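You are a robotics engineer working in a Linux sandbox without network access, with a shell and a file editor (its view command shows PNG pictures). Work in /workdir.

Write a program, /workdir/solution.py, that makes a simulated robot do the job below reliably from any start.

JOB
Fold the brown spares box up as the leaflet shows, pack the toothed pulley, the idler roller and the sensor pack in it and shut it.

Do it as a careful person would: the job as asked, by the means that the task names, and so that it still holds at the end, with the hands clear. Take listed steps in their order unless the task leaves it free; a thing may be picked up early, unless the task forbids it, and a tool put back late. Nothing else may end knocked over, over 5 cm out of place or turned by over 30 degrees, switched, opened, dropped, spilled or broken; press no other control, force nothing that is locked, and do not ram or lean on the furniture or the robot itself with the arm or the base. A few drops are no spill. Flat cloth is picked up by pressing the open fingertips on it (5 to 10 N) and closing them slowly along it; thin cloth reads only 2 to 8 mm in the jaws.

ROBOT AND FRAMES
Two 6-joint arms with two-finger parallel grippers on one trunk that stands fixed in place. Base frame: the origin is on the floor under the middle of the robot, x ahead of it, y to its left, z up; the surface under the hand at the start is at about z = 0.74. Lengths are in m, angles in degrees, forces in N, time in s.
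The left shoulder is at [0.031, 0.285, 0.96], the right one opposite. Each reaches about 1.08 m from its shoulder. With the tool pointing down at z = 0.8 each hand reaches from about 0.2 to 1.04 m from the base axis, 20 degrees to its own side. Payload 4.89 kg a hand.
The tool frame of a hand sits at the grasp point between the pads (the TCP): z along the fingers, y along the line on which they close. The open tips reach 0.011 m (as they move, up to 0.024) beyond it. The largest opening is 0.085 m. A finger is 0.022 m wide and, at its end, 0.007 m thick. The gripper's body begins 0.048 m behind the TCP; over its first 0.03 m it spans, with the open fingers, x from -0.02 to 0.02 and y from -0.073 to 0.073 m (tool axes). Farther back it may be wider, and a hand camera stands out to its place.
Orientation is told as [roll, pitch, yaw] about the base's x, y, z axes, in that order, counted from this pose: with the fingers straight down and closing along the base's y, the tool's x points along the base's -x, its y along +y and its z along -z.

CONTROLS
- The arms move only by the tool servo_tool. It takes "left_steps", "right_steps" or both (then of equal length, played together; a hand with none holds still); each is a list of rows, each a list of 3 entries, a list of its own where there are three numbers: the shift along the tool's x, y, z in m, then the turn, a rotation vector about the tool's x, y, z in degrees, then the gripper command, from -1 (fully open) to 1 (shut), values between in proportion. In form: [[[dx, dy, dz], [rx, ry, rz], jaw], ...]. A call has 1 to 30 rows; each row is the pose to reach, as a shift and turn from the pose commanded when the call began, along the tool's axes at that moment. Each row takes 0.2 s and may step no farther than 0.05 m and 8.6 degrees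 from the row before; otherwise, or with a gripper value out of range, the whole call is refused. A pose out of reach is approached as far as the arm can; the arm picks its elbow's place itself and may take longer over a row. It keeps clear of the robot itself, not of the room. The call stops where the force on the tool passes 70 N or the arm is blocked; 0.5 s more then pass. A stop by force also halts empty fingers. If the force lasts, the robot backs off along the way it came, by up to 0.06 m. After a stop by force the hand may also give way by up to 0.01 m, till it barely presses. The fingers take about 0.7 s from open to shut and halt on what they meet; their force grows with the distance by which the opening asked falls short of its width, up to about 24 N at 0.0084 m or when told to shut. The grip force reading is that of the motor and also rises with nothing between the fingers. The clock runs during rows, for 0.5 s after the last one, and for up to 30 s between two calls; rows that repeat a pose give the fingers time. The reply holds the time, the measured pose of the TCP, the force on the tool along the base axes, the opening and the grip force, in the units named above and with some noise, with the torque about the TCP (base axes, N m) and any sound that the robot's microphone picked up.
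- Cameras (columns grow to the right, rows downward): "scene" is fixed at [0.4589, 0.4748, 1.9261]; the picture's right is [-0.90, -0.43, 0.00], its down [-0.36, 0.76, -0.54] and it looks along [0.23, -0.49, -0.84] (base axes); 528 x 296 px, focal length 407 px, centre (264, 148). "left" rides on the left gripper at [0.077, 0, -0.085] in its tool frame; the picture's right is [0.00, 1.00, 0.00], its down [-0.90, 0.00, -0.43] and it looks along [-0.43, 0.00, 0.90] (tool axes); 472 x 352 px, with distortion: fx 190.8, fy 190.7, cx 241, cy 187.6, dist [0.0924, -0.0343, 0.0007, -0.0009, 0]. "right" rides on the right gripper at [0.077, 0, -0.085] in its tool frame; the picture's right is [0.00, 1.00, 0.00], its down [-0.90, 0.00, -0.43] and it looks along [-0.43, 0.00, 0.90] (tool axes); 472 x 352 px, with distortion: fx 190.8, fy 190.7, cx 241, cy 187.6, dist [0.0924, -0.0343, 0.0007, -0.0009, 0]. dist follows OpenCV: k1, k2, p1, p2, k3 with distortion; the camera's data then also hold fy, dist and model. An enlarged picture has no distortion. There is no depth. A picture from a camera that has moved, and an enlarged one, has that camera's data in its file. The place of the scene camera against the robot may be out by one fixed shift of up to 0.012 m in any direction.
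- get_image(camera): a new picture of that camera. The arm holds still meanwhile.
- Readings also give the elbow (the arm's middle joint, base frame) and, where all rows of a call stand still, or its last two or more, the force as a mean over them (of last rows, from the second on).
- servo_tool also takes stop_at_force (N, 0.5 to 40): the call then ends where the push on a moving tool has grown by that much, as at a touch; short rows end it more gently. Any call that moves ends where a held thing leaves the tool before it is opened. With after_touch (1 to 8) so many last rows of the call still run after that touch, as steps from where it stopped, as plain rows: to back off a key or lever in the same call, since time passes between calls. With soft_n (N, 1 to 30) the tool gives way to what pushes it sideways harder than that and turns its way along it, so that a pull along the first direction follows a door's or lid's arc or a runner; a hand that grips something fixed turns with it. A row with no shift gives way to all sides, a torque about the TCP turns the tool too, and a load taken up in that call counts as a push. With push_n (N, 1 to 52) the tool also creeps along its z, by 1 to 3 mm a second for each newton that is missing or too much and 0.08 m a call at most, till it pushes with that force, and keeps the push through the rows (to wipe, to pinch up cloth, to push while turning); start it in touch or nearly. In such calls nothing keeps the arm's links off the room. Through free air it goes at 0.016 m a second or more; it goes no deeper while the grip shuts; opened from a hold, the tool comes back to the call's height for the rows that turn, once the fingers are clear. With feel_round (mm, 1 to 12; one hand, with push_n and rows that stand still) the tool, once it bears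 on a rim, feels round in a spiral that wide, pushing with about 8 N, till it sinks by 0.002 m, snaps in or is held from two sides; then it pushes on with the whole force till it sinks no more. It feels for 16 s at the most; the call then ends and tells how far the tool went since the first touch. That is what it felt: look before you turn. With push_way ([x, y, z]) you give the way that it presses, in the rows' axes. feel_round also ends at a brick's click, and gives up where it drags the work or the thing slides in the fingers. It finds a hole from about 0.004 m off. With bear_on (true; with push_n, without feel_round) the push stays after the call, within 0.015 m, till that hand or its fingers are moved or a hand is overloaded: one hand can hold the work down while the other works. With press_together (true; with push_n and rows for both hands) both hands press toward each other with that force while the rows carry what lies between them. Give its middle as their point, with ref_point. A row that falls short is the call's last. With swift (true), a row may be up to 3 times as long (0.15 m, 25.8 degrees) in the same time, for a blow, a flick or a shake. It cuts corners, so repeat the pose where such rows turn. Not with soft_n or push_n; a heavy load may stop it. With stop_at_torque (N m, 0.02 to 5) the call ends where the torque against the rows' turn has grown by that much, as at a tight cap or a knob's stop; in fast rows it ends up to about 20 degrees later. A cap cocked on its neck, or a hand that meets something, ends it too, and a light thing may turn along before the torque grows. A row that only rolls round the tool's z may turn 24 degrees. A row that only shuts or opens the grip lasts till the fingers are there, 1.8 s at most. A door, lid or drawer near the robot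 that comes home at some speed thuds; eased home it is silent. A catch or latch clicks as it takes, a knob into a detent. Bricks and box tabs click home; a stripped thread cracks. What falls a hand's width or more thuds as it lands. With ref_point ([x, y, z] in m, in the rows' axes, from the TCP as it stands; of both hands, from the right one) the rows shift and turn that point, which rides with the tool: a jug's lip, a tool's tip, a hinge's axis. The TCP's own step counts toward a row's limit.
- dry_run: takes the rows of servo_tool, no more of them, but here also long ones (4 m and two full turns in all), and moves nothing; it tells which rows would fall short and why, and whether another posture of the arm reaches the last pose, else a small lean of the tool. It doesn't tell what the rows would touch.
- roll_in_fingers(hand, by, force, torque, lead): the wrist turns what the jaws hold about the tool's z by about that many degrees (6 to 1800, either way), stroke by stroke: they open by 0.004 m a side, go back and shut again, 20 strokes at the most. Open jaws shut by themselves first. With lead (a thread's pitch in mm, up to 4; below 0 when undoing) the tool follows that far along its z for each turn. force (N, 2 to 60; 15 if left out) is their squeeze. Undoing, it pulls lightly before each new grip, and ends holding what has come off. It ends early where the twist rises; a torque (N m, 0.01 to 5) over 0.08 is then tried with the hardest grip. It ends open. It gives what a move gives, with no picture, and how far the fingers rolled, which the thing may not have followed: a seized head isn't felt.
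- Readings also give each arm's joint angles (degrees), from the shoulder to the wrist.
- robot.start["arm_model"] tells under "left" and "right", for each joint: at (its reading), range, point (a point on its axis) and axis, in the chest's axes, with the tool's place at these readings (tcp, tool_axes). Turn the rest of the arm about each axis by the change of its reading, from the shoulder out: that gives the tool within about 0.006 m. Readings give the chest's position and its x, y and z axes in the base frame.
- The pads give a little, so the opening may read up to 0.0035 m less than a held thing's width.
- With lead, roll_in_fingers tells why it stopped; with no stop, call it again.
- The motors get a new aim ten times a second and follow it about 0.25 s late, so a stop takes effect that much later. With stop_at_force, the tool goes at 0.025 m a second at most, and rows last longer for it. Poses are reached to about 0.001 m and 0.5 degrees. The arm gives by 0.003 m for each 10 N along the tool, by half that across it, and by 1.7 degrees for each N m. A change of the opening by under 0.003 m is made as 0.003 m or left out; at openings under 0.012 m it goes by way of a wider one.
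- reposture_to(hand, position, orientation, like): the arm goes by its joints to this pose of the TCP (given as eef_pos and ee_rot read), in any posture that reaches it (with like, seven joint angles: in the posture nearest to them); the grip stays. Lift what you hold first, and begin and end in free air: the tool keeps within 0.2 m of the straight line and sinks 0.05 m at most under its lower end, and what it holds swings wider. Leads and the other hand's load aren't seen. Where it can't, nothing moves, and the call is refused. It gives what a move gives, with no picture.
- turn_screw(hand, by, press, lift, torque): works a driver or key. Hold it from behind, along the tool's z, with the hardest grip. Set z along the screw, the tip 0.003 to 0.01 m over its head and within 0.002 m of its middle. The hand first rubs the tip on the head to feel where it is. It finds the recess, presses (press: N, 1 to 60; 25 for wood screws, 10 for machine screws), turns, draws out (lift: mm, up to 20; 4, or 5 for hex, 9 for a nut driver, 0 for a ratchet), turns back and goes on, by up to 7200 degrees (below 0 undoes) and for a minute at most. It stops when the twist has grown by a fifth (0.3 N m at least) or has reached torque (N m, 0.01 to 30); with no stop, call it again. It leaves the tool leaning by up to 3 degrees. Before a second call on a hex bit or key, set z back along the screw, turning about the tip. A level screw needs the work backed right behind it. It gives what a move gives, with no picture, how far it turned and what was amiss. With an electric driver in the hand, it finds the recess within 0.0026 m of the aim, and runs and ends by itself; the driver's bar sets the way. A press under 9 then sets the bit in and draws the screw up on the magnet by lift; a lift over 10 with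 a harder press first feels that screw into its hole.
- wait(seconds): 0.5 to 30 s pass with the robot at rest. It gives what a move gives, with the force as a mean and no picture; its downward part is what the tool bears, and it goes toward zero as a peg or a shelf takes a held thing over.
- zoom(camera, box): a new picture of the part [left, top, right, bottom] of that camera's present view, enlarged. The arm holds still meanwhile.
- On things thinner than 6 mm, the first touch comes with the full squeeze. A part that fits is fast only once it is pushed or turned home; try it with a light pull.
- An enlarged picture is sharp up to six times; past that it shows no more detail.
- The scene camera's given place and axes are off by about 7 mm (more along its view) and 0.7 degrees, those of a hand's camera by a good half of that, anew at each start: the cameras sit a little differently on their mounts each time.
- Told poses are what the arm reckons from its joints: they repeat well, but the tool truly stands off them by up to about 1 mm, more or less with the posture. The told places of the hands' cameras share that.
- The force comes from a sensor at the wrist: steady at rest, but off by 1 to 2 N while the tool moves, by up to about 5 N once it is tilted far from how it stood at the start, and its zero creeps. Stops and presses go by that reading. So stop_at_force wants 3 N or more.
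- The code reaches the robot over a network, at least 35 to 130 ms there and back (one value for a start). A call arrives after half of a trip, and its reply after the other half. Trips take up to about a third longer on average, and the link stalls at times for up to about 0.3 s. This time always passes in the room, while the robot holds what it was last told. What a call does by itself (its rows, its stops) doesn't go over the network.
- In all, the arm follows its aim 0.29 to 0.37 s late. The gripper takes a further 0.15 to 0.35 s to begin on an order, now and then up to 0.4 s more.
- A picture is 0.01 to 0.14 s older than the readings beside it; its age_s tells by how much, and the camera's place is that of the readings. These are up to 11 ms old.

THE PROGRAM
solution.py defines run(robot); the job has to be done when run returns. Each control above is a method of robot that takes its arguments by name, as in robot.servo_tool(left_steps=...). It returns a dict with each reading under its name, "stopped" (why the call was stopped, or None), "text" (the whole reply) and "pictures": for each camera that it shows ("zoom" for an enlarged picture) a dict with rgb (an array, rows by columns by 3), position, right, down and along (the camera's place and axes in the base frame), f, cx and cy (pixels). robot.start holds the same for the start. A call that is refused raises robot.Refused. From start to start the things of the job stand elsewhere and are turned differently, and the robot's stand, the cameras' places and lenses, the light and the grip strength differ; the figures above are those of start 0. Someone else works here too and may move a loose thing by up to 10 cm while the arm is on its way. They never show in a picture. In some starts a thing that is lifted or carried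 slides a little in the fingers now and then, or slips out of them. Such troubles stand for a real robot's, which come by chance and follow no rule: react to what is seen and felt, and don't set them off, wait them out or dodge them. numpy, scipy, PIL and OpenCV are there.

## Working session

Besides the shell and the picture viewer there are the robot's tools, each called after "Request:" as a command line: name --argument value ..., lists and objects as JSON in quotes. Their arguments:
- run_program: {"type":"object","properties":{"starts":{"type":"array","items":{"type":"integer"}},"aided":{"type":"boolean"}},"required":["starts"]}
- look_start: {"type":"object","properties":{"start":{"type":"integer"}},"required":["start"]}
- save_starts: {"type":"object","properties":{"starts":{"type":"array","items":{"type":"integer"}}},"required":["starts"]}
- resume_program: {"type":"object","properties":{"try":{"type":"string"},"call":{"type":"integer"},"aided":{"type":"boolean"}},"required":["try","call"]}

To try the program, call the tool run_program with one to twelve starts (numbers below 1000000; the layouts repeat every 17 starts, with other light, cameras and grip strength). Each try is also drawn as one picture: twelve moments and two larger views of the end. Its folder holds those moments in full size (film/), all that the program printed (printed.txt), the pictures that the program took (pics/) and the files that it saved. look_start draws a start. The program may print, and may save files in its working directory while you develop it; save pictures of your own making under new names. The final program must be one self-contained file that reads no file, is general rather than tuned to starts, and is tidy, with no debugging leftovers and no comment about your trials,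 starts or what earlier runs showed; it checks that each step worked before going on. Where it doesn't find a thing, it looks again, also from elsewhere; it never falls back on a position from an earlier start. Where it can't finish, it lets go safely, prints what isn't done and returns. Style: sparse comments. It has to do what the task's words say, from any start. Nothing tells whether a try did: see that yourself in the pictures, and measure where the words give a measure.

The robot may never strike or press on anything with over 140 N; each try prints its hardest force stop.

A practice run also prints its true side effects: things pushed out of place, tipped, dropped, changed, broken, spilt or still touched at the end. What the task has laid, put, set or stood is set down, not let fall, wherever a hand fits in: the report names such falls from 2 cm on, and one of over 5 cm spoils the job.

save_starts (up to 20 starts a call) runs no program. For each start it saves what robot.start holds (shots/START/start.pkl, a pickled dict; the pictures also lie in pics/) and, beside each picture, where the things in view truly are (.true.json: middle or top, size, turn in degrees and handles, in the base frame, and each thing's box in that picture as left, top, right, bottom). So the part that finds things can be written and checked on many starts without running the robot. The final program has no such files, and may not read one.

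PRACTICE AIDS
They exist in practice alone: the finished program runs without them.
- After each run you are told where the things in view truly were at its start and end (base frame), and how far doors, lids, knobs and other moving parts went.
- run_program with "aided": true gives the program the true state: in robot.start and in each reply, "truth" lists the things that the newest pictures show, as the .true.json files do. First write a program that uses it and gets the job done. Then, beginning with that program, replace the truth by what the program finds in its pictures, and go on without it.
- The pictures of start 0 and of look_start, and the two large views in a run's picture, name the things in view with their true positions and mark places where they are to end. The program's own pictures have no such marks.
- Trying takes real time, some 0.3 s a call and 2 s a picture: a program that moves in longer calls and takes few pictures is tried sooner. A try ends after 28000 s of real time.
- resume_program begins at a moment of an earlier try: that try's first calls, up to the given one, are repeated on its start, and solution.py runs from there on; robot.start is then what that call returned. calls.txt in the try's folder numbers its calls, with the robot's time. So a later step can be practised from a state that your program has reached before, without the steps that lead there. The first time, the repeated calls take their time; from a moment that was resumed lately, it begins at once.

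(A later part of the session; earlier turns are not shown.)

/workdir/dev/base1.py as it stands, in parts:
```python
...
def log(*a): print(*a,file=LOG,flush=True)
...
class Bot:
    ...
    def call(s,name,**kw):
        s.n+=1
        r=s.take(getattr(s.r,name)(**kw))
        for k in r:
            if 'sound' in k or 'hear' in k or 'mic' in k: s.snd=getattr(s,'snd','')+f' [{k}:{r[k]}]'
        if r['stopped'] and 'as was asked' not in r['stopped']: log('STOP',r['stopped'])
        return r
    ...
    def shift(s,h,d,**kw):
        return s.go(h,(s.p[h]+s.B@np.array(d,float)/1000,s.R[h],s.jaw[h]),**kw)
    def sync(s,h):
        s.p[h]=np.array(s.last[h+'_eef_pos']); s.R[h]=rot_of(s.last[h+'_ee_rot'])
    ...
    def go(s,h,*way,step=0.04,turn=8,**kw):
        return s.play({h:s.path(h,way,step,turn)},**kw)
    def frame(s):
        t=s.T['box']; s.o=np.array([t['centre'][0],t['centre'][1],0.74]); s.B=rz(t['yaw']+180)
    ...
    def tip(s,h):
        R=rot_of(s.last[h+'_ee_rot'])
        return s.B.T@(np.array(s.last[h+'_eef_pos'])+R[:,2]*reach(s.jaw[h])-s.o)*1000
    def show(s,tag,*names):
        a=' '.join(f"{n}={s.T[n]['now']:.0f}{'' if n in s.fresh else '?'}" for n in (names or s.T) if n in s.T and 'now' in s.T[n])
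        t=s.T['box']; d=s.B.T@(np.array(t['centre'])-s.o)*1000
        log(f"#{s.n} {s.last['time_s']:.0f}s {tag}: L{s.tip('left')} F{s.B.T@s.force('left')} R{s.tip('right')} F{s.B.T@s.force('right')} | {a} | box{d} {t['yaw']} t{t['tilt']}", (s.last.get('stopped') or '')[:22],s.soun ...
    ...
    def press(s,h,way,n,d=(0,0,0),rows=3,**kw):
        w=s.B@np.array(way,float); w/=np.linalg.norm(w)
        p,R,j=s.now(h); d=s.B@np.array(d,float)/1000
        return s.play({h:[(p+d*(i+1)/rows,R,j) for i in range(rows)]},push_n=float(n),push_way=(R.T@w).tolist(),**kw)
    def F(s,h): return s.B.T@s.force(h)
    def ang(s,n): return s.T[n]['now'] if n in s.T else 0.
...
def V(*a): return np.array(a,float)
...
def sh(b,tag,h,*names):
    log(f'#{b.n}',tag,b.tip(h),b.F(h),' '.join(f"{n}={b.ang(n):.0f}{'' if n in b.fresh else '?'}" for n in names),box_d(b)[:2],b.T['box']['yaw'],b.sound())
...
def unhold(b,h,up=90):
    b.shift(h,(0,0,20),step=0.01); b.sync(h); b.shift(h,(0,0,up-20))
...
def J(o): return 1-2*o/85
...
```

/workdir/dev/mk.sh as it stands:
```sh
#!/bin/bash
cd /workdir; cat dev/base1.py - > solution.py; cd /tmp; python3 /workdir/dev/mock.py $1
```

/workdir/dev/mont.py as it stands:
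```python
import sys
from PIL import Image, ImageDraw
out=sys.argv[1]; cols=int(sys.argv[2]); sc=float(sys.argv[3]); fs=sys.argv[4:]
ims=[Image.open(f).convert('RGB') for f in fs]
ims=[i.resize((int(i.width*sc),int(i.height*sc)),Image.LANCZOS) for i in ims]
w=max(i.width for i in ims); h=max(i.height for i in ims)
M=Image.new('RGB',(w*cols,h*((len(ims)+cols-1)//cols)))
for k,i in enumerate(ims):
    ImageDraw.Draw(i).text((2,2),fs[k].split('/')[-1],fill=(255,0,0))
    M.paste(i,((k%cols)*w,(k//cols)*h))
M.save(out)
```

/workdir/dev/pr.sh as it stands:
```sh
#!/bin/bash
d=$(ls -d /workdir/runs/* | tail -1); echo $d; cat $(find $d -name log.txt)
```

Request:
resume_program --try "023_start3" --call 126 --aided true

```text
start 3: the program ran to its end; ended at 296 s after 15 calls; force stops 0; side effects: spares box is still touched; spares box inner is still touched; picture: runs/024_start3/film.png
truly, at the start (base frame, m): brown spares box middle [0.65, -0.151, 0.741], turned -169.0 degrees; toothed pulley middle [0.625, 0.118, 0.75], turned -167.0 degrees; brown spares box inside top [0.65, -0.153, 0.743], turned -169.0 degrees; idler roller middle [0.855, 0.053, 0.75], turned 4.0 degrees; sensor pack middle [0.659, 0.209, 0.75], turned -80.0 degrees; brown spares box back wall middle [0.671, -0.262, 0.741], turned to -0.0 degrees (shut 90.0, open 0.0); brown spares box right back ear middle [0.555, -0.284, 0.741], turned to 0.0 degrees (shut 90.0, open 0.0); brown spares box left back ear middle [0.787, -0.24, 0.741], turned to 0.0 degrees (shut 90.0, open 0.0); brown spares box right side middle [0.534, -0.173, 0.741], turned to 0.0 degrees (shut 90.0, open 0.0); brown spares box left side middle [0.766, -0.129, 0.741], turned to 0.0 degrees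 (shut 90.0, open 0.0); brown spares box lid middle [0.691, -0.368, 0.741], turned to 0.0 degrees (shut 90.0, open 0.0); brown spares box right lid wing middle [0.586, -0.392, 0.741], turned to 0.0 degrees (shut 90.0, open 0.0); brown spares box front wall middle [0.629, -0.04, 0.741], turned to -0.0 degrees (shut 90.0, open 0.0); brown spares box left lid wing middle [0.797, -0.352, 0.741], turned to 0.0 degrees (shut 90.0, open 0.0); leaflet middle [0.955, -0.231, 0.873], turned -95.0 degrees; brown spares box wall top middle [0.623, -0.01, 0.741], turned to -0.0 degrees (shut 90.0, open 0.0)
truly, at the end (base frame, m): brown spares box middle [0.644, -0.146, 0.741], turned -169.0 degrees; toothed pulley middle [0.625, 0.118, 0.75], turned -167.0 degrees; brown spares box inside top [0.644, -0.147, 0.743], turned -169.0 degrees; idler roller middle [0.855, 0.053, 0.75], turned 4.0 degrees; sensor pack middle [0.659, 0.209, 0.75], turned -80.0 degrees; brown spares box wall top middle [0.627, -0.061, 0.797], turned to 46.2 degrees (shut 90.0, open 0.0); brown spares box inner wall middle [0.63, -0.076, 0.777], turned to 106.1 degrees (shut 90.0, open 0.0); brown spares box front wall middle [0.627, -0.06, 0.768], turned to 87.9 degrees (shut 90.0, open 0.0); brown spares box right front ear middle [0.567, -0.076, 0.768], turned to 89.5 degrees (shut 90.0, open 0.0); brown spares box back wall middle [0.666, -0.257, 0.742], turned to 0.2 degrees (shut 90.0, open 0.0); brown spares box right back ear middle [0.599, -0.242, 0.768], turned to 84.2 degrees (shut 90.0, open 0.0); brown spares box left back ear middle [0.722, -0.217, 0.769], turned to 86.6 degrees (shut 90.0, open 0.0); brown spares box right side middle [0.554, -0.163, 0.768], turned to 89.5 degrees (shut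 90.0, open 0.0); brown spares box left side middle [0.734, -0.128, 0.768], turned to 88.7 degrees (shut 90.0, open 0.0); brown spares box lid middle [0.687, -0.363, 0.742], turned to -0.2 degrees (shut 90.0, open 0.0); brown spares box right lid wing middle [0.582, -0.387, 0.742], turned to 0.0 degrees (shut 90.0, open 0.0)
truly, parts that move: brown spares box back wall turns from 90 (shut) to 0 (open) degrees: -0 at the start, -0 to 0.2 on the way, 0.2 at the end; brown spares box right back ear turns from 90 (shut) to 0 (open) degrees: 0 at the start, -45.6 to 144.6 on the way, 84.2 at the end; brown spares box left back ear turns from 90 (shut) to 0 (open) degrees: 0 at the start, -28.1 to 148.9 on the way, 86.6 at the end; brown spares box right side turns from 90 (shut) to 0 (open) degrees: 0 at the start, 0 to 151.1 on the way, 89.5 at the end; brown spares box left side turns from 90 (shut) to 0 (open) degrees: 0 at the start, 0 to 147 on the way, 88.7 at the end; brown spares box lid turns from 90 (shut) to 0 (open) degrees: 0 at the start, -0.2 to 0 on the way, -0.2 at the end; brown spares box right lid wing turns from 90 (shut) to 0 (open) degrees: 0 at the start, 0 to 0 on the way, 0 at the end; brown spares box front wall turns from 90 (shut) to 0 (open) degrees: -0 at the start, -0.1 to 90.6 on the way, 87.9 at the end
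```

```bash
cd /workdir && dev/pr.sh; sed -n 145,165p runs/023_start3/calls.txt
```

```text
/workdir/runs/024_start3
#2 null [-0.6 83.9 31.6] [ -0.8 -18.2   2.8] FW=90 WT=58 IW=121 LS=89 RS=90 LF=90 RF=90 [0.2 1. ] -169.0 
#3 down 0.0091 [-0.6 84.2 31.5] [ -0.4 -16.3   9.7] FW=90 WT=58 IW=121 LS=89 RS=90 LF=90 RF=90 [0.2 1. ] -169.0 
#4 down 0.0091 [-0.5 84.2 31.5] [ -1.9 -15.1  15.9] FW=90 WT=59 IW=121 LS=89 RS=90 LF=90 RF=90 [0.2 1. ] -169.0 
SHORT left [-0.7  2.  -8.8] 
#5 down 0.0091 [-0.5 84.3 31.5] [ -2.8 -13.9  20.8] FW=90 WT=59 IW=120 LS=89 RS=90 LF=90 RF=90 [0.2 1. ] -169.0 
#6 down 0.0091 [-0.7 84.4 31.3] [ -4.9 -11.5  28.6] FW=90 WT=60 IW=120 LS=89 RS=90 LF=90 RF=90 [0.2 1. ] -169.0 
#7 down 0.0091 [-0.7 84.4 31.2] [ -6.1 -10.6  33.3] FW=90 WT=60 IW=120 LS=89 RS=90 LF=90 RF=90 [0.2 1. ] -169.0 
time_s: 285.9
left_eef_pos: [0.6272, -0.0642, 0.7952]
left_ee_rot: [-0.1, -0.1, 11.0]
left_contact_force: [-4.0, -11.6, 33.3]
left_ft_torque: [-0.05, 0.05, 0.16]
left_opening: 0.0091
left_grasp_force: 35.6
left_joint angles: [30.1, 46.4, 0.0, 77.2, 123.6, 89.9, 41.0]
left_elbow: [0.3231, 0.2599, 1.2531]
right_eef_pos: [0.6525, -0.1949, 0.7643]
right_ee_rot: [25.6, -0.7, 10.9]
right_contact_force: [1.0, 5.3, 28.9]
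right_still pressing with: 30
right_ft_torque: [0.34, 0.22, -0.04]
right_opening: 0.0
right_grasp_force: 29.9
right_joint angles: [-1.1, 38.0, 0.0, 102.9, 135.7, 64.9, -13.3]
right_elbow: [0.3221, -0.4182, 1.2949]
left joints allow a turn about the tool's z of: [210.0, -130.0]
chest position: [-0.0014, 0.0, 0.96]
chest axes: [[1.0, 0.0, 0.0014], [0.0, 1.0, -0.0001], [-0.0014, 0.0001, 1.0]]
['stopped', 'text', 'time_s', 'left_eef_pos', 'left_ee_rot', 'left_contact_force', 'left_ft_torque', 'left_opening', 'left_grasp_force', 'left_joint angles', 'left_elbow', 'right_eef_pos', 'right_ee_rot', 'right_contact_force', 'right_still pressing with', 'right_ft_torque', 'right_opening', 'right_grasp_force', 'right_joint angles', 'right_elbow', "left joints allow a turn about the tool's z of", 'chest position', 'chest axes', 'truth', 'pictures']
#10 open 0.0164 [-0.4 82.9 31.4] [-0.2 -3.8  0.2] FW=90 WT=50 IW=116 LS=89 RS=90 LF=90 RF=90 [0.2 1. ] -169.0 
#12 open 0.0308 [-0.7 84.3 33.6] [ 0.1 -2.3  1.3] FW=88 WT=46 IW=106 LS=89 RS=90 LF=89 RF=90 [0.2 1. ] -169.0 
#15 296s end: L[-0.7 84.3 33.6] F[ 0.2 -2.4  1.2] R[ -0.5 -38.4   2.6] F[ 0.5  4.7 30.4] | WT=46 IW=106 FW=88 RF=90 BW=0 LF=89 RB=84 LB=87 RS=90 LS=89 LID=-0 | box[0.2 1.  1. ] -169.0 t0  
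```

```bash
cd /workdir && dev/mk.sh <<'E'
def run(robot):
    b=Bot(robot); b.call('get_image',camera='left'); b.frame(); P=b.pose; h='left'
    N=('FW','WT','IW','LS','RS','LF','RF')
    b.jaw[h]=1; b.call('wait',seconds=3)
    b.go(h,P((0,84,33),0,(0,0),J(14)),P((0,90,36),0,(0,0),J(40)),P((0,105,45),0,(0,0),J(75)),step=0.003); sh(b,'open',h,*N)
    b.go(h,P((0,105,85),0,(0,0),J(75)),P((0,135,90),0,(0,20),1),step=0.02); b.call('get_image',camera='left'); b.call('wait',seconds=0.5); sh(b,'free',h,*N)
    def ridge(fw,wt):
        fw,wt=np.radians([fw,fw+wt]); return V(86.5,1.4)+53*V(np.cos(fw),np.sin(fw))+8*V(np.cos(wt),np.sin(wt))
    fw0,wt0=b.ang('FW'),b.ang('WT')
    T=lambda fw,dz,ln:P((0,*(ridge(fw,wt0)+(-1,1.4+dz))),0,(0,ln))
    b.go(h,T(fw0,20,15)); b.go(h,T(fw0,0,15),step=0.003); sh(b,'land',h,*N)
    for seg in (np.linspace(fw0,70,4),np.linspace(70,90,4)):
        b.go(h,*[T(f,-1,np.interp(f,[fw0,90],[15,0])) for f in seg],step=0.004); sh(b,'arc',h,*N)
    for k in range(5):
        b.shift(h,(0,-0.5,-3),step=0.001); sh(b,'iron',h,*N)
        if b.F(h)[2]>35: break
    r=b.call('wait',seconds=5); sh(b,'dwell',h,*N)
    b.call('get_image',camera='left'); b.call('get_image',camera='right')
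    b.shift(h,(0,0,25),step=0.003); b.call('wait',seconds=0.5); b.show('end')
E
```

```text
mock ok 17 calls 58 s
```

Request:
resume_program --try "023_start3" --call 126 --aided true

```text
start 3: the program ran to its end; ended at 312 s after 20 calls; force stops 0; side effects: spares box is still touched; picture: runs/025_start3/film.png
truly, at the start (base frame, m): brown spares box middle [0.65, -0.151, 0.741], turned -169.0 degrees; toothed pulley middle [0.625, 0.118, 0.75], turned -167.0 degrees; brown spares box inside top [0.65, -0.153, 0.743], turned -169.0 degrees; idler roller middle [0.855, 0.053, 0.75], turned 4.0 degrees; sensor pack middle [0.659, 0.209, 0.75], turned -80.0 degrees; brown spares box back wall middle [0.671, -0.262, 0.741], turned to -0.0 degrees (shut 90.0, open 0.0); brown spares box right back ear middle [0.555, -0.284, 0.741], turned to 0.0 degrees (shut 90.0, open 0.0); brown spares box left back ear middle [0.787, -0.24, 0.741], turned to 0.0 degrees (shut 90.0, open 0.0); brown spares box right side middle [0.534, -0.173, 0.741], turned to 0.0 degrees (shut 90.0, open 0.0); brown spares box left side middle [0.766, -0.129, 0.741], turned to 0.0 degrees (shut 90.0, open 0.0); brown spares box lid middle [0.691, -0.368, 0.741], turned to 0.0 degrees (shut 90.0, open 0.0); brown spares box right lid wing middle [0.586, -0.392, 0.741], turned to 0.0 degrees (shut 90.0, open 0.0); brown spares box front wall middle [0.629, -0.04, 0.741], turned to -0.0 degrees (shut 90.0, open 0.0); brown spares box left lid wing middle [0.797, -0.352, 0.741], turned to 0.0 degrees (shut 90.0, open 0.0); leaflet middle [0.955, -0.231, 0.873], turned -95.0 degrees; brown spares box wall top middle [0.623, -0.01, 0.741], turned to -0.0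 degrees (shut 90.0, open 0.0)
truly, at the end (base frame, m): brown spares box middle [0.644, -0.147, 0.741], turned -169.0 degrees; toothed pulley middle [0.625, 0.118, 0.75], turned -167.0 degrees; brown spares box inside top [0.644, -0.148, 0.743], turned -169.0 degrees; idler roller middle [0.855, 0.053, 0.75], turned 4.0 degrees; sensor pack middle [0.659, 0.209, 0.75], turned -80.0 degrees; brown spares box inner wall middle [0.626, -0.056, 0.795], turned to 71.0 degrees (shut 90.0, open 0.0); brown spares box wall top middle [0.621, -0.031, 0.787], turned to 46.5 degrees (shut 90.0, open 0.0); brown spares box back wall middle [0.666, -0.258, 0.741], turned to 0.2 degrees (shut 90.0, open 0.0); brown spares box right back ear middle [0.599, -0.244, 0.768], turned to 84.2 degrees (shut 90.0, open 0.0); brown spares box front wall middle [0.624, -0.046, 0.763], turned to 52.2 degrees (shut 90.0, open 0.0); brown spares box left back ear middle [0.723, -0.218, 0.769], turned to 86.6 degrees (shut 90.0, open 0.0); brown spares box left front ear middle [0.69, -0.052, 0.769], turned to 87.4 degrees (shut 90.0, open 0.0); brown spares box right front ear middle [0.566, -0.077, 0.768], turned to 88.3 degrees (shut 90.0, open 0.0); brown spares box right side middle [0.554, -0.165, 0.768], turned to 89.1 degrees (shut 90.0, open 0.0); brown spares box left side middle [0.735, -0.129, 0.768], turned to 87.6 degrees (shut 90.0, open 0.0); brown spares box lid middle [0.687, -0.364, 0.742], turned to -0.2 degrees (shut 90.0, open 0.0)
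truly, parts that move: brown spares box back wall turns from 90 (shut) to 0 (open) degrees: -0 at the start, -0 to 0.2 on the way, 0.2 at the end; brown spares box right back ear turns from 90 (shut) to 0 (open) degrees: 0 at the start, 0 to 84.2 on the way, 84.2 at the end; brown spares box left back ear turns from 90 (shut) to 0 (open) degrees: 0 at the start, 0 to 86.6 on the way, 86.6 at the end; brown spares box right side turns from 90 (shut) to 0 (open) degrees: 0 at the start, 0 to 89.6 on the way, 89.1 at the end; brown spares box left side turns from 90 (shut) to 0 (open) degrees: 0 at the start, 0 to 89.1 on the way, 87.6 at the end; brown spares box lid turns from 90 (shut) to 0 (open) degrees: 0 at the start, -0.2 to 0 on the way, -0.2 at the end; brown spares box right lid wing turns from 90 (shut) to 0 (open) degrees: 0 at the start, 0 to 0 on the way, 0 at the end; brown spares box front wall turns from 90 (shut) to 0 (open) degrees: -0 at the start, -0 to 90.5 on the way, 52.2 at the end
```

```bash
cd /workdir && dev/pr.sh
```

```text
/workdir/runs/025_start3
#3 open [  0.9 107.   43.4] [ 0.4 -6.5  1.4] FW=85 WT=40 IW=100 LS=89 RS=89 LF=0? RF=89 [0. 0.] -169.0 
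#6 free [  1.1 138.9  87.8] [-0.9  0.7 -0.9] FW=52 WT=32 IW=76 LS=88 RS=89 LF=0? RF=88 [0. 0.] -169.0 
#8 land [  1.2 123.   51.4] [-1.   1.2  0.9] FW=52 WT=32 IW=76 LS=88 RS=89 LF=0? RF=88 [0. 0.] -169.0 
#9 arc [  1.3 105.9  58.8] [-0.3  2.4  3.4] FW=69 WT=33 IW=76 LS=88 RS=89 LF=0? RF=88 [0. 0.] -169.0 
#10 arc [ 1.4 85.3 61.4] [1.  1.1 4.5] FW=89 WT=35 IW=76 LS=88 RS=89 LF=0? RF=90 [0. 0.] -169.0 
#11 iron [ 1.3 84.2 61. ] [-0.1  0.4  8.3] FW=90 WT=38 IW=76 LS=88 RS=89 LF=0? RF=90 [0. 0.] -169.0 
#12 iron [ 1.5 82.9 59.7] [-1.3  0.3 13.7] FW=90 WT=45 IW=76 LS=88 RS=89 LF=0? RF=90 [0. 0.] -169.0 
#13 iron [ 1.6 82.5 59.2] [-0.4 -0.1 17.3] FW=90 WT=49 IW=76 LS=88 RS=89 LF=0? RF=90 [0. 0.] -169.0 
SHORT left [-0.8 -2.6 -9. ] 
#14 iron [ 1.5 81.8 58.6] [-1.5  1.3 23.7] FW=90 WT=56 IW=76 LS=88 RS=89 LF=0? RF=90 [0. 0.] -169.0 
#15 iron [ 1.6 81.1 58.1] [-2.4  1.7 27.7] FW=90 WT=63 IW=76 LS=88 RS=89 LF=0? RF=90 [0. 0.] -169.0 
#16 dwell [ 1.6 81.1 56.2] [-1.9 -0.9 23.8] FW=90 WT=88 IW=74 LS=89 RS=89 LF=0? RF=90 [0. 0.] -169.0 
SHORT left [ 0.4 -1.2 11.7] 
#20 312s end: L[ 1.5 82.7 68.9] F[ 0.3 -0.4 -0.6] R[ -0.6 -39.8   2.7] F[ 0.2  1.7 30.2] | WT=46 IW=71 FW=52 RF=88 BW=0 RB=84 LB=87 RS=89 LS=88 LID=-0 RW=0 | box[0. 0. 1.] -169.0 t0  
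```

```bash
cd /workdir && cat >> dev/base1.py <<'E'
def iron(b,h,N):
    P=b.pose
    b.go(h,P((0,84,33),0,(0,0),J(14)),P((0,90,36),0,(0,0),J(40)),P((0,105,45),0,(0,0),J(75)),step=0.004)
    b.go(h,P((0,105,85),0,(0,0),J(75)),P((0,135,90),0,(0,20),1),step=0.02); b.call('get_image',camera='left'); b.call('wait',seconds=0.5); sh(b,'free',h,*N)
    def ridge(fw,wt):
        fw,wt=np.radians([fw,fw+wt]); return V(86.5,1.4)+53*V(np.cos(fw),np.sin(fw))+8*V(np.cos(wt),np.sin(wt))
    fw0,wt0=52,32
    T=lambda fw,dz,ln:P((0,*(ridge(fw,wt0)+(-1,1.4+dz))),0,(0,ln))
    b.go(h,T(fw0,20,15)); b.go(h,T(fw0,0,15),*[T(f,-1,np.interp(f,[fw0,90],[15,0])) for f in np.linspace(fw0,90,6)],step=0.004); sh(b,'arc',h,*N)
    b.press(h,(0,0,-1),28,(0,-3,0),rows=8); sh(b,'iron',h,*N)
    r=b.call('wait',seconds=6); sh(b,'dwell',h,*N)
    b.shift(h,(0,0,35),step=0.005); b.sync(h)
def seat(b,h,N):
    P=b.pose
    K=lambda y,z,ln,o:P((0,y,z),0,(0,ln),J(o),(0,o/2))
    b.go(h,K(140,85,25,60),K(135,36,25,60),step=0.02)
    b.go(h,*[K(86.5+1.4+46*np.cos(t),1.4+46*np.sin(t),25-10*(t-0.9)/0.65,60) for t in np.radians(np.linspace(52,88,5))],step=0.006); sh(b,'up',h,*N)
    b.go(h,K(89.5,47,15,38),step=0.002);b.go(h,K(89.5,47,15,38)); sh(b,'narrow',h,*N)
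    for z,ln,o in ((42,5,34),(36,0,27),(31,0,20),(29,0,14)):
        b.go(h,K(89,z,ln,o),step=0.002); sh(b,f"pinch {b.last['left_opening']}",h,*N)
    r=b.go(h,P((0,83,29),0,(0,0),1)); log(r['text'][:200].split('time_s')[0],[k for k in r if 'left' not in k and 'right' not in k]); b.call('wait',seconds=2); sh(b,f"shut {b.last['left_opening']}",h,*N)
    b.go(h,P((0,83,29),0,(0,0),J(30)));b.go(h,P((0,83,120),0,(0,0),J(30))); b.call('get_image',camera='left'); b.call('get_image',camera='right'); b.call('wait',seconds=0.5); sh(b,'free',h,*N)
E
dev/mk.sh <<'E'
def run(robot):
    b=Bot(robot); b.call('get_image',camera='left'); b.frame(); P=b.pose; h='left'
    N=('FW','WT','IW','LS','RS','RF')
    b.jaw[h]=1; b.call('wait',seconds=3)
    iron(b,h,N); seat(b,h,N); b.show('end')
E
```

```text
mock ok 21 calls 54 s
```

Request:
resume_program --try "023_start3" --call 126 --aided true

```text
start 3: the program ran to its end; ended at 330 s after 26 calls; force stops 0; side effects: spares box is still touched; picture: runs/026_start3/film.png
truly, at the start (base frame, m): brown spares box middle [0.65, -0.151, 0.741], turned -169.0 degrees; toothed pulley middle [0.625, 0.118, 0.75], turned -167.0 degrees; brown spares box inside top [0.65, -0.153, 0.743], turned -169.0 degrees; idler roller middle [0.855, 0.053, 0.75], turned 4.0 degrees; sensor pack middle [0.659, 0.209, 0.75], turned -80.0 degrees; brown spares box back wall middle [0.671, -0.262, 0.741], turned to -0.0 degrees (shut 90.0, open 0.0); brown spares box right back ear middle [0.555, -0.284, 0.741], turned to 0.0 degrees (shut 90.0, open 0.0); brown spares box left back ear middle [0.787, -0.24, 0.741], turned to 0.0 degrees (shut 90.0, open 0.0); brown spares box right side middle [0.534, -0.173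, 0.741], turned to 0.0 degrees (shut 90.0, open 0.0); brown spares box left side middle [0.766, -0.129, 0.741], turned to 0.0 degrees (shut 90.0, open 0.0); brown spares box lid middle [0.691, -0.368, 0.741], turned to 0.0 degrees (shut 90.0, open 0.0); brown spares box right lid wing middle [0.586, -0.392, 0.741], turned to 0.0 degrees (shut 90.0, open 0.0); brown spares box front wall middle [0.629, -0.04, 0.741], turned to -0.0 degrees (shut 90.0, open 0.0); brown spares box left lid wing middle [0.797, -0.352, 0.741], turned to 0.0 degrees (shut 90.0, open 0.0); leaflet middle [0.955, -0.231, 0.873], turned -95.0 degrees; brown spares box wall top middle [0.623, -0.01, 0.741], turned to -0.0 degrees (shut 90.0, open 0.0)
truly, at the end (base frame, m): brown spares box middle [0.644, -0.147, 0.741], turned -169.0 degrees; toothed pulley middle [0.625, 0.118, 0.75], turned -167.0 degrees; brown spares box inside top [0.644, -0.149, 0.743], turned -169.0 degrees; idler roller middle [0.855, 0.053, 0.75], turned 4.0 degrees; sensor pack middle [0.659, 0.209, 0.75], turned -80.0 degrees; brown spares box back wall middle [0.666, -0.258, 0.742], turned to 0.2 degrees (shut 90.0, open 0.0); brown spares box right back ear middle [0.599, -0.244, 0.768], turned to 84.2 degrees (shut 90.0, open 0.0); brown spares box left back ear middle [0.723, -0.218, 0.769], turned to 86.6 degrees (shut 90.0, open 0.0); brown spares box inner wall middle [0.626, -0.056, 0.795], turned to 72.2 degrees (shut 90.0, open 0.0); brown spares box wall top middle [0.621, -0.031, 0.787], turned to 44.4 degrees (shut 90.0, open 0.0); brown spares box right side middle [0.554, -0.165, 0.768], turned to 89.0 degrees (shut 90.0, open 0.0); brown spares box left side middle [0.735, -0.129, 0.768], turned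 to 87.6 degrees (shut 90.0, open 0.0); brown spares box front wall middle [0.624, -0.046, 0.763], turned to 52.2 degrees (shut 90.0, open 0.0); brown spares box right front ear middle [0.566, -0.077, 0.769], turned to 88.3 degrees (shut 90.0, open 0.0); brown spares box left front ear middle [0.69, -0.052, 0.769], turned to 87.3 degrees (shut 90.0, open 0.0); brown spares box lid middle [0.687, -0.364, 0.742], turned to -0.2 degrees (shut 90.0, open 0.0)
truly, parts that move: brown spares box back wall turns from 90 (shut) to 0 (open) degrees: -0 at the start, -0 to 0.2 on the way, 0.2 at the end; brown spares box right back ear turns from 90 (shut) to 0 (open) degrees: 0 at the start, 0 to 84.2 on the way, 84.2 at the end; brown spares box left back ear turns from 90 (shut) to 0 (open) degrees: 0 at the start, 0 to 86.6 on the way, 86.6 at the end; brown spares box right side turns from 90 (shut) to 0 (open) degrees: 0 at the start, 0 to 89.6 on the way, 89 at the end; brown spares box left side turns from 90 (shut) to 0 (open) degrees: 0 at the start, 0 to 89.1 on the way, 87.6 at the end; brown spares box lid turns from 90 (shut) to 0 (open) degrees: 0 at the start, -0.2 to 0 on the way, -0.2 at the end; brown spares box right lid wing turns from 90 (shut) to 0 (open) degrees: 0 at the start, 0 to 0 on the way, 0 at the end; brown spares box front wall turns from 90 (shut) to 0 (open) degrees: -0 at the start, -0 to 90.5 on the way, 52.2 at the end
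```

```bash
cd /workdir && dev/pr.sh; d=$(ls -d runs/* | tail -1); python3 dev/mont.py /tmp/m.png 2 1 $(ls $d/pics/1[3-9]*.png | tail -2)
```

```text
/workdir/runs/026_start3
#6 free [  1.1 138.4  87.6] [-0.9  0.5 -1.1] FW=52 WT=32 IW=76 LS=88 RS=89 RF=88 [0. 0.] -169.0 
#8 arc [ 1.6 84.9 61.3] [0.7 1.4 3.8] FW=89 WT=35 IW=76 LS=88 RS=89 RF=90 [0. 0.] -169.0 
#9 iron [ 1.8 80.6 57.8] [-2.9  2.  26.6] FW=90 WT=68 IW=75 LS=88 RS=89 RF=90 [0. 0.] -169.0 
#10 dwell [ 1.9 80.1 56.2] [-1.5 -0.6 23.4] FW=90 WT=87 IW=75 LS=89 RS=89 RF=90 [0. 0.] -169.0 
SHORT left [ 1.2 -1.7 14. ] 
#13 up [ 0.1 60.4 55.2] [ 0.4  2.8 -0.8] FW=88 WT=45 IW=71 LS=88 RS=89 RF=89 [0. 0.] -169.0 
#15 narrow [ 0.3 70.7 52.5] [-0.8  1.5 -0.1] FW=88 WT=45 IW=71 LS=88 RS=89 RF=90 [0. 0.] -169.0 
#16 pinch 0.0339 [ 0.2 71.6 43.6] [-0.5  2.2  0. ] FW=89 WT=48 IW=75 LS=87 RS=89 RF=90 [0. 0.] -169.0 
#17 pinch 0.0276 [ 0.2 74.9 36.7] [-0.5  0.7  1.5] FW=89 WT=54 IW=86 LS=88 RS=89 RF=90 [0. 0.] -169.0 
#18 pinch 0.0199 [ 0.6 78.2 32.2] [-0.7  0.9  2.2] FW=89 WT=61 IW=96 LS=88 RS=89 RF=90 [0. 0.] -169.0 
#19 pinch 0.014 [ 0.4 81.3 30.4] [ 0.3 -0.4  2.8] FW=89 WT=64 IW=106 LS=88 RS=89 RF=90 [0. 0.] -169.0 
 ['stopped', 'text', 'time_s', 'chest position', 'chest axes', 'truth', 'pictures']
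#21 shut 0.0091 [ 0.5 83.  29.8] [0.1 2.  3.1] FW=90 WT=65 IW=115 LS=88 RS=89 RF=90 [0. 0.] -169.0 
#26 free [ -0.3  82.4 120. ] [ 0.3 -0.3 -0.8] FW=52 WT=44 IW=72 LS=88 RS=89 RF=88 [0. 0.] -169.0 
#26 329s end: L[ -0.3  82.4 120. ] F[ 0.3 -0.3 -0.8] R[ -0.5 -40.1   2.8] F[ 0.3  1.  30. ] | WT=44 IW=72 FW=52 RF=88 BW=0 RB=84 LB=87 RS=89 LS=88 LID=-0 RW=0? LF=87 | box[0. 0. 1.] -169.0 t0  
```

View /tmp/m.png

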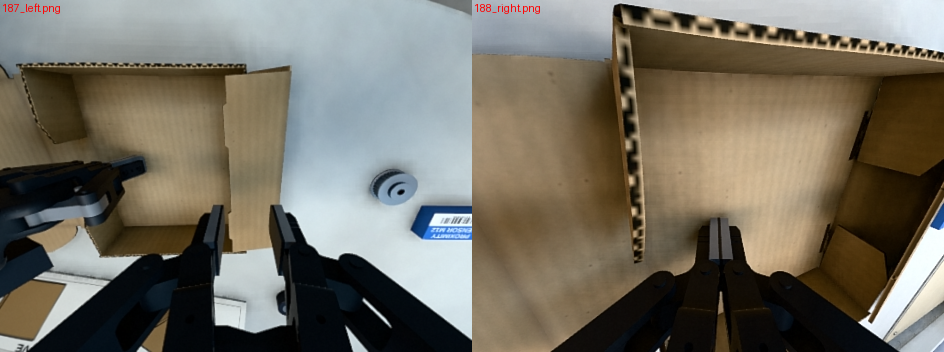

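```bash
cd /workdir && dev/mk.sh <<'E'
def run(robot):
    b=Bot(robot); b.call('get_image',camera='left'); b.frame(); P=b.pose; h='left'; g='right'
    N=('FW','WT','IW','LS','RS','RF')
    b.jaw[h]=1
    b.go(h,P((0,83,32),0,(-10,0),J(14))); sh(b,f"loose {b.last['left_opening']}",h,*N)
    unhold(b,g,100); sh(b,'unheld',h,*N)
    T=lambda y,z:P((68,y,z),90,(5,-28))
    b.go(g,T(-30,120),T(50,90),T(81,70)); b.call('get_image',camera='right'); b.call('get_image',camera='scene')
    b.go(g,T(81,62),step=0.002); sh(b,'over',g,*N)
    for n in (15,25,35):
        r=b.press(g,(0,0,-1),n,(0,-0.5,0),rows=12,bear_on=True); sh(b,f'press{n}',g,*N); log(r['text'].split('time_s')[0],[k for k in r if 'left' not in k and 'right' not in k])
    r=b.call('wait',seconds=3); sh(b,'dwell',g,*N)
    r=b.go(h,(b.p[h],b.R[h],1)); sh(b,f"shut {b.last['left_opening']}",h,*N)
    b.shift(g,(0,0,20),step=0.005); b.sync(g); b.go(g,T(-30,130))
    b.go(h,(b.p[h],b.R[h],J(30))); b.shift(h,(0,0,80)); b.call('get_image',camera='left'); b.call('get_image',camera='right'); b.call('wait',seconds=0.5); b.show('end')
E
```

```text
mock ok 13 calls 24 s
```

Request:
resume_program --try "023_start3" --call 126 --aided true

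```text
start 3: the program ran to its end; ended at 311 s after 20 calls; force stops 0; side effects: none; picture: runs/027_start3/film.png
truly, at the start (base frame, m): brown spares box middle [0.65, -0.151, 0.741], turned -169.0 degrees; toothed pulley middle [0.625, 0.118, 0.75], turned -167.0 degrees; brown spares box inside top [0.65, -0.153, 0.743], turned -169.0 degrees; idler roller middle [0.855, 0.053, 0.75], turned 4.0 degrees; sensor pack middle [0.659, 0.209, 0.75], turned -80.0 degrees; brown spares box back wall middle [0.671, -0.262, 0.741], turned to -0.0 degrees (shut 90.0, open 0.0); brown spares box right back ear middle [0.555, -0.284, 0.741], turned to 0.0 degrees (shut 90.0, open 0.0); brown spares box left back ear middle [0.787, -0.24, 0.741], turned to 0.0 degrees (shut 90.0, open 0.0); brown spares box right side middle [0.534, -0.173, 0.741], turned to 0.0 degrees (shut 90.0, open 0.0); brown spares box left side middle [0.766, -0.129, 0.741], turned to 0.0 degrees (shut 90.0, open 0.0); brown spares box lid middle [0.691, -0.368, 0.741], turned to 0.0 degrees (shut 90.0, open 0.0); brown spares box right lid wing middle [0.586, -0.392, 0.741], turned to 0.0 degrees (shut 90.0, open 0.0); brown spares box front wall middle [0.629, -0.04, 0.741], turned to -0.0 degrees (shut 90.0, open 0.0); brown spares box left lid wing middle [0.797, -0.352, 0.741], turned to 0.0 degrees (shut 90.0, open 0.0); leaflet middle [0.955, -0.231, 0.873], turned -95.0 degrees; brown spares box wall top middle [0.623, -0.01, 0.741], turned to -0.0 degrees (shut 90.0, open 0.0)
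truly, at the end (base frame, m): brown spares box middle [0.644, -0.148, 0.741], turned -170.0 degrees; toothed pulley middle [0.625, 0.118, 0.75], turned -167.0 degrees; brown spares box inside top [0.644, -0.15, 0.743], turned -170.0 degrees; idler roller middle [0.855, 0.053, 0.75], turned 4.0 degrees; sensor pack middle [0.659, 0.209, 0.75], turned -80.0 degrees; brown spares box inner wall middle [0.627, -0.056, 0.795], turned to 75.2 degrees (shut 90.0, open 0.0); brown spares box wall top middle [0.623, -0.031, 0.787], turned to 41.3 degrees (shut 90.0, open 0.0); brown spares box front wall middle [0.626, -0.047, 0.763], turned to 52.2 degrees (shut 90.0, open 0.0); brown spares box right front ear middle [0.567, -0.077, 0.768], turned to 88.3 degrees (shut 90.0, open 0.0); brown spares box left front ear middle [0.691, -0.054, 0.769], turned to 87.5 degrees (shut 90.0, open 0.0); brown spares box left side middle [0.735, -0.131, 0.768], turned to 87.6 degrees (shut 90.0, open 0.0); brown spares box left back ear middle [0.722, -0.22, 0.769], turned to 86.2 degrees (shut 90.0, open 0.0); brown spares box right side middle [0.554, -0.165, 0.768], turned to 89.1 degrees (shut 90.0, open 0.0); brown spares box back wall middle [0.665, -0.259, 0.741], turned to 0.0 degrees (shut 90.0, open 0.0); brown spares box right back ear middle [0.598, -0.244, 0.768], turned to 83.8 degrees (shut 90.0, open 0.0); brown spares box left lid wing middle [0.79, -0.35, 0.742], turned to 0.1 degrees (shut 90.0, open 0.0)
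truly, parts that move: brown spares box back wall turns from 90 (shut) to 0 (open) degrees: -0 at the start, -0.8 to 0.2 on the way, 0 at the end; brown spares box right back ear turns from 90 (shut) to 0 (open) degrees: 0 at the start, 0 to 84.2 on the way, 83.8 at the end; brown spares box left back ear turns from 90 (shut) to 0 (open) degrees: 0 at the start, 0 to 86.6 on the way, 86.2 at the end; brown spares box right side turns from 90 (shut) to 0 (open) degrees: 0 at the start, 0 to 89.6 on the way, 89.1 at the end; brown spares box left side turns from 90 (shut) to 0 (open) degrees: 0 at the start, 0 to 88.7 on the way, 87.6 at the end; brown spares box lid turns from 90 (shut) to 0 (open) degrees: 0 at the start, -0.2 to 0 on the way, 0 at the end; brown spares box right lid wing turns from 90 (shut) to 0 (open) degrees: 0 at the start, 0 to 0 on the way, 0 at the end; brown spares box front wall turns from 90 (shut) to 0 (open) degrees: -0 at the start, -0 to 90.5 on the way, 52.2 at the end
```

```bash
cd /workdir && dev/pr.sh; d=$(ls -d runs/* | tail -1); python3 dev/mont.py /tmp/m.png 2 1 $(ls $d/pics/1[3-9]*.png | tail -4)
```

```text
/workdir/runs/027_start3
#2 loose 0.0147 [ 0.4 84.8 30.1] [-0.1 -4.8  2.1] FW=90 WT=54 IW=122 LS=89 RS=90 RF=90 [0. 0.] -169.0 
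SHORT right [ 2.9  0.2 12.8] 
#4 unheld [ 1.1 87.  29.1] [ 0.2  0.1 -0.5] FW=90 WT=48 IW=120 LS=89 RS=90 RF=90 [-0.8  6.3] -169.0 
#8 over [68.5 81.2 62.5] [ 0.4 -0.2  0.2] FW=90 WT=48 IW=120 LS=89 RS=90 RF=90 [-0.8  6.3] -169.0 
#9 press15 [69.3 80.5 54.8] [-3.8 -0.9 14.5] FW=90 WT=54 IW=115 LS=89 RS=90 RF=90 [-0.8  6.3] -169.0 
 ['stopped', 'text', 'time_s', 'chest position', 'chest axes', 'truth', 'pictures']
#10 press25 [70.  79.3 51.9] [-6.1 -3.3 25.9] FW=89 WT=75 IW=96 LS=88 RS=89 RF=90 [0.2 6.1] -169.0 
 ['stopped', 'text', 'time_s', 'chest position', 'chest axes', 'truth', 'pictures']
#11 press35 [71.  77.5 50.1] [-4.4 -3.5 35.3] FW=89 WT=75 IW=95 LS=88 RS=89 RF=90 [1.1 5.9] -169.0 
 ['stopped', 'text', 'time_s', 'chest position', 'chest axes', 'truth', 'pictures']
#12 dwell [71.1 77.6 50. ] [-4.1 -3.1 35.1] FW=89 WT=76 IW=95 LS=88 RS=89 RF=90 [1.1 5.9] -169.0 
#13 shut 0.0136 [ 1.2 87.5 29.2] [ 2.3  2.4 -0.2] FW=89 WT=74 IW=98 LS=88 RS=89 RF=90 [1.1 5.9] -169.0 
SHORT right [ 2.5 -1.6 15.8] 
#20 311s end: L[  1.2  86.5 109.7] F[-0.   0.5 -1.2] R[ 68.  -28.4 129.3] F[-0.5  0.2 -0.2] | WT=41 IW=75 FW=52 RF=88 BW=0 RB=84 LB=86 RS=89 LS=88 LID=0? RW=0? LW=0 LF=88 | box[-0.2 -1.   1. ] -170.0 t0  
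```

View /tmp/m.png

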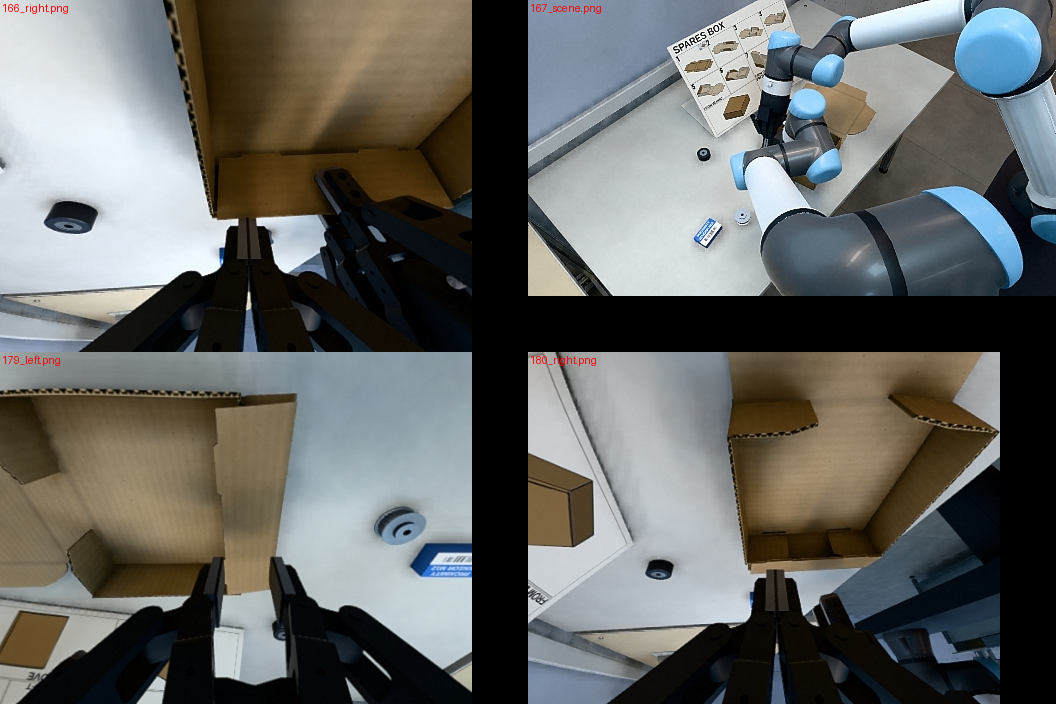

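```bash
cd /workdir && dev/mk.sh <<'E'
def run(robot):
    b=Bot(robot); b.call('get_image',camera='left'); b.frame(); P=b.pose; h='left'; g='right'
    N=('FW','WT','IW','LS','RS','RF')
    b.jaw[h]=1
    b.go(h,P((0,80,32),0,(-10,0),J(16))); b.go(h,P((0,80,11),0,(-10,0),J(16)),step=0.005); sh(b,f"loose {b.last['left_opening']}",h,*N)
    unhold(b,g,100); sh(b,'unheld',h,*N)
    b.go(h,(b.p[h],b.R[h],J(11))); b.call('wait',seconds=0.5); sh(b,f"11: {b.last['left_opening']} {b.last['left_grasp_force']}",h,*N)
    y0=b.tip(h)[1]
    T=lambda y,z:P((68,y,z),90,(5,-28))
    b.go(g,T(-30,120),T(50,90),T(y0+4,70))
    b.go(g,T(y0+4,63),step=0.002); sh(b,'over',g,*N)
    for n in (15,25,35):
        r=b.press(g,(0,0,-1),n,(0,0,0),rows=12,bear_on=True); sh(b,f'press{n}',g,*N); log(r['text'].split('time_s')[0],[k for k in r if 'left' not in k and 'right' not in k],b.last['left_opening'],b.last['left_grasp_force'],b.F(h))
    r=b.call('wait',seconds=3); sh(b,'dwell',g,*N); b.call('get_image',camera='right')
    r=b.go(h,(b.p[h],b.R[h],1)); sh(b,f"shut {b.last['left_opening']}",h,*N)
    b.shift(g,(0,0,20),step=0.005); b.sync(g); b.go(g,T(-30,130))
    b.go(h,(b.p[h],b.R[h],J(30))); b.shift(h,(0,0,100)); b.call('get_image',camera='left'); b.call('get_image',camera='right'); b.call('wait',seconds=0.5); b.show('end')
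E
```

```text
mock ok 15 calls 27 s
```

Request:
resume_program --try "023_start3" --call 126 --aided true

```text
start 3: the program ran to its end; ended at 315 s after 22 calls; force stops 0; side effects: spares box front is still touched; spares box inner is still touched; picture: runs/028_start3/film.png
truly, at the start (base frame, m): brown spares box middle [0.65, -0.151, 0.741], turned -169.0 degrees; toothed pulley middle [0.625, 0.118, 0.75], turned -167.0 degrees; brown spares box inside top [0.65, -0.153, 0.743], turned -169.0 degrees; idler roller middle [0.855, 0.053, 0.75], turned 4.0 degrees; sensor pack middle [0.659, 0.209, 0.75], turned -80.0 degrees; brown spares box back wall middle [0.671, -0.262, 0.741], turned to -0.0 degrees (shut 90.0, open 0.0); brown spares box right back ear middle [0.555, -0.284, 0.741], turned to 0.0 degrees (shut 90.0, open 0.0); brown spares box left back ear middle [0.787, -0.24, 0.741], turned to 0.0 degrees (shut 90.0, open 0.0); brown spares box right side middle [0.534, -0.173, 0.741], turned to 0.0 degrees (shut 90.0, open 0.0); brown spares box left side middle [0.766, -0.129, 0.741], turned to 0.0 degrees (shut 90.0, open 0.0); brown spares box lid middle [0.691, -0.368, 0.741], turned to 0.0 degrees (shut 90.0, open 0.0); brown spares box right lid wing middle [0.586, -0.392, 0.741], turned to 0.0 degrees (shut 90.0, open 0.0); brown spares box front wall middle [0.629, -0.04, 0.741], turned to -0.0 degrees (shut 90.0, open 0.0); brown spares box left lid wing middle [0.797, -0.352, 0.741], turned to 0.0 degrees (shut 90.0, open 0.0); leaflet middle [0.955, -0.231, 0.873], turned -95.0 degrees; brown spares box wall top middle [0.623, -0.01, 0.741], turned to -0.0 degrees (shut 90.0, open 0.0)
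truly, at the end (base frame, m): brown spares box middle [0.641, -0.132, 0.818], turned -169.0 degrees; toothed pulley middle [0.625, 0.118, 0.75], turned -167.0 degrees; brown spares box inside top [0.641, -0.134, 0.819], turned -169.0 degrees; idler roller middle [0.855, 0.053, 0.75], turned 4.0 degrees; sensor pack middle [0.659, 0.209, 0.75], turned -80.0 degrees; brown spares box inner wall middle [0.63, -0.073, 0.869], turned to 102.4 degrees (shut 90.0, open 0.0); brown spares box front wall middle [0.626, -0.055, 0.866], turned to 87.9 degrees (shut 90.0, open 0.0); brown spares box wall top middle [0.628, -0.064, 0.893], turned to 50.9 degrees (shut 90.0, open 0.0); brown spares box right front ear middle [0.566, -0.071, 0.865], turned to 89.5 degrees (shut 90.0, open 0.0); brown spares box left side middle [0.733, -0.121, 0.844], turned to 88.5 degrees (shut 90.0, open 0.0); brown spares box left back ear middle [0.72, -0.207, 0.823], turned to 86.4 degrees (shut 90.0, open 0.0); brown spares box right side middle [0.552, -0.156, 0.844], turned to 89.4 degrees (shut 90.0, open 0.0); brown spares box back wall middle [0.662, -0.24, 0.79], turned to 1.1 degrees (shut 90.0, open 0.0); brown spares box right back ear middle [0.597, -0.232, 0.823], turned to 84.0 degrees (shut 90.0, open 0.0); brown spares box left lid wing middle [0.788, -0.326, 0.767], turned to 0.1 degrees (shut 90.0, open 0.0); brown spares box lid middle [0.682, -0.343, 0.767], turned to 1.5 degrees (shut 90.0, open 0.0)
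truly, parts that move: brown spares box back wall turns from 90 (shut) to 0 (open) degrees: -0 at the start, -0.9 to 1.1 on the way, 1.1 at the end; brown spares box right back ear turns from 90 (shut) to 0 (open) degrees: 0 at the start, 0 to 84.2 on the way, 84 at the end; brown spares box left back ear turns from 90 (shut) to 0 (open) degrees: 0 at the start, 0 to 86.6 on the way, 86.4 at the end; brown spares box right side turns from 90 (shut) to 0 (open) degrees: 0 at the start, 0 to 89.6 on the way, 89.4 at the end; brown spares box left side turns from 90 (shut) to 0 (open) degrees: 0 at the start, 0 to 88.8 on the way, 88.5 at the end; brown spares box lid turns from 90 (shut) to 0 (open) degrees: 0 at the start, -0.2 to 1.5 on the way, 1.5 at the end; brown spares box right lid wing turns from 90 (shut) to 0 (open) degrees: 0 at the start, 0 to 0 on the way, 0 at the end; brown spares box front wall turns from 90 (shut) to 0 (open) degrees: -0 at the start, -0 to 90.5 on the way, 87.9 at the end
```

```bash
cd /workdir && dev/pr.sh; d=$(ls -d runs/* | tail -1); python3 dev/mont.py /tmp/m.png 3 1 $(ls $d/pics/1[3-9]*.png | tail -3)
```

```text
/workdir/runs/028_start3
#3 loose 0.0164 [ 0.4 83.  10. ] [ 0.2 -3.   2.3] FW=90 WT=51 IW=123 LS=89 RS=90 RF=90 [0. 0.] -169.0 
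SHORT right [ 2.7  0.2 12.9] 
#5 unheld [ 1.3 84.   7.9] [0.3 0.6 0.9] FW=90 WT=49 IW=122 LS=89 RS=90 RF=90 [-0.2  4.1] -169.0 
#7 11: 0.0115 4.5 [ 1.5 84.   7.6] [ 0.3  0.5 -0.4] FW=90 WT=55 IW=121 LS=89 RS=90 RF=90 [-0.6  2.2] -169.0 
#9 over [68.1 87.6 64.1] [ 1.2 -2.1  2.6] FW=90 WT=56 IW=121 LS=89 RS=90 RF=90 [-0.6  2.2] -169.0 
#10 press15 [69.  87.4 60.7] [-1.4 -2.7 15.6] FW=90 WT=57 IW=120 LS=89 RS=90 RF=90 [-0.6  2.2] -169.0 
 ['stopped', 'text', 'time_s', 'chest position', 'chest axes', 'truth', 'pictures'] 0.0112 2.4 [-1.   2.7 -0.7]
#11 press25 [69.4 87.1 59.1] [-2.2 -1.2 24. ] FW=90 WT=70 IW=109 LS=89 RS=90 RF=90 [0.4 2. ] -169.0 
 ['stopped', 'text', 'time_s', 'chest position', 'chest axes', 'truth', 'pictures'] 0.0109 1.6 [ 1.3  0.7 -0.5]
#12 press35 [69.7 87.1 58.7] [-4.5 -2.5 34.3] FW=90 WT=70 IW=109 LS=89 RS=90 RF=90 [0.4 2. ] -169.0 
 ['stopped', 'text', 'time_s', 'chest position', 'chest axes', 'truth', 'pictures'] 0.0112 1.8 [ 1.7  1.2 -0.3]
#13 dwell [69.8 87.1 58.7] [-4.1 -2.4 34.5] FW=90 WT=70 IW=109 LS=89 RS=90 RF=90 [0.4 2. ] -169.0 
#15 shut 0.0095 [ 1.1 84.9  8.6] [ 0.9  3.6 -0.5] FW=90 WT=71 IW=109 LS=89 RS=90 RF=90 [1.4 1.8] -168.0 
SHORT right [ 1.3 -0.5 17.8] 
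#22 315s end: L[  0.8  83.7 109.1] F[ 0.1  0.4 -0.8] R[ 67.9 -28.6 131.8] F[-0.3  0.3 -0.9] | WT=51 IW=102 FW=88 RF=90 BW=1 RB=84 LB=86 RS=89 LS=88 LID=2 RW=0? LF=89? LW=0 | box[-0.1 15.3 78. ] -169.0 t14  
```

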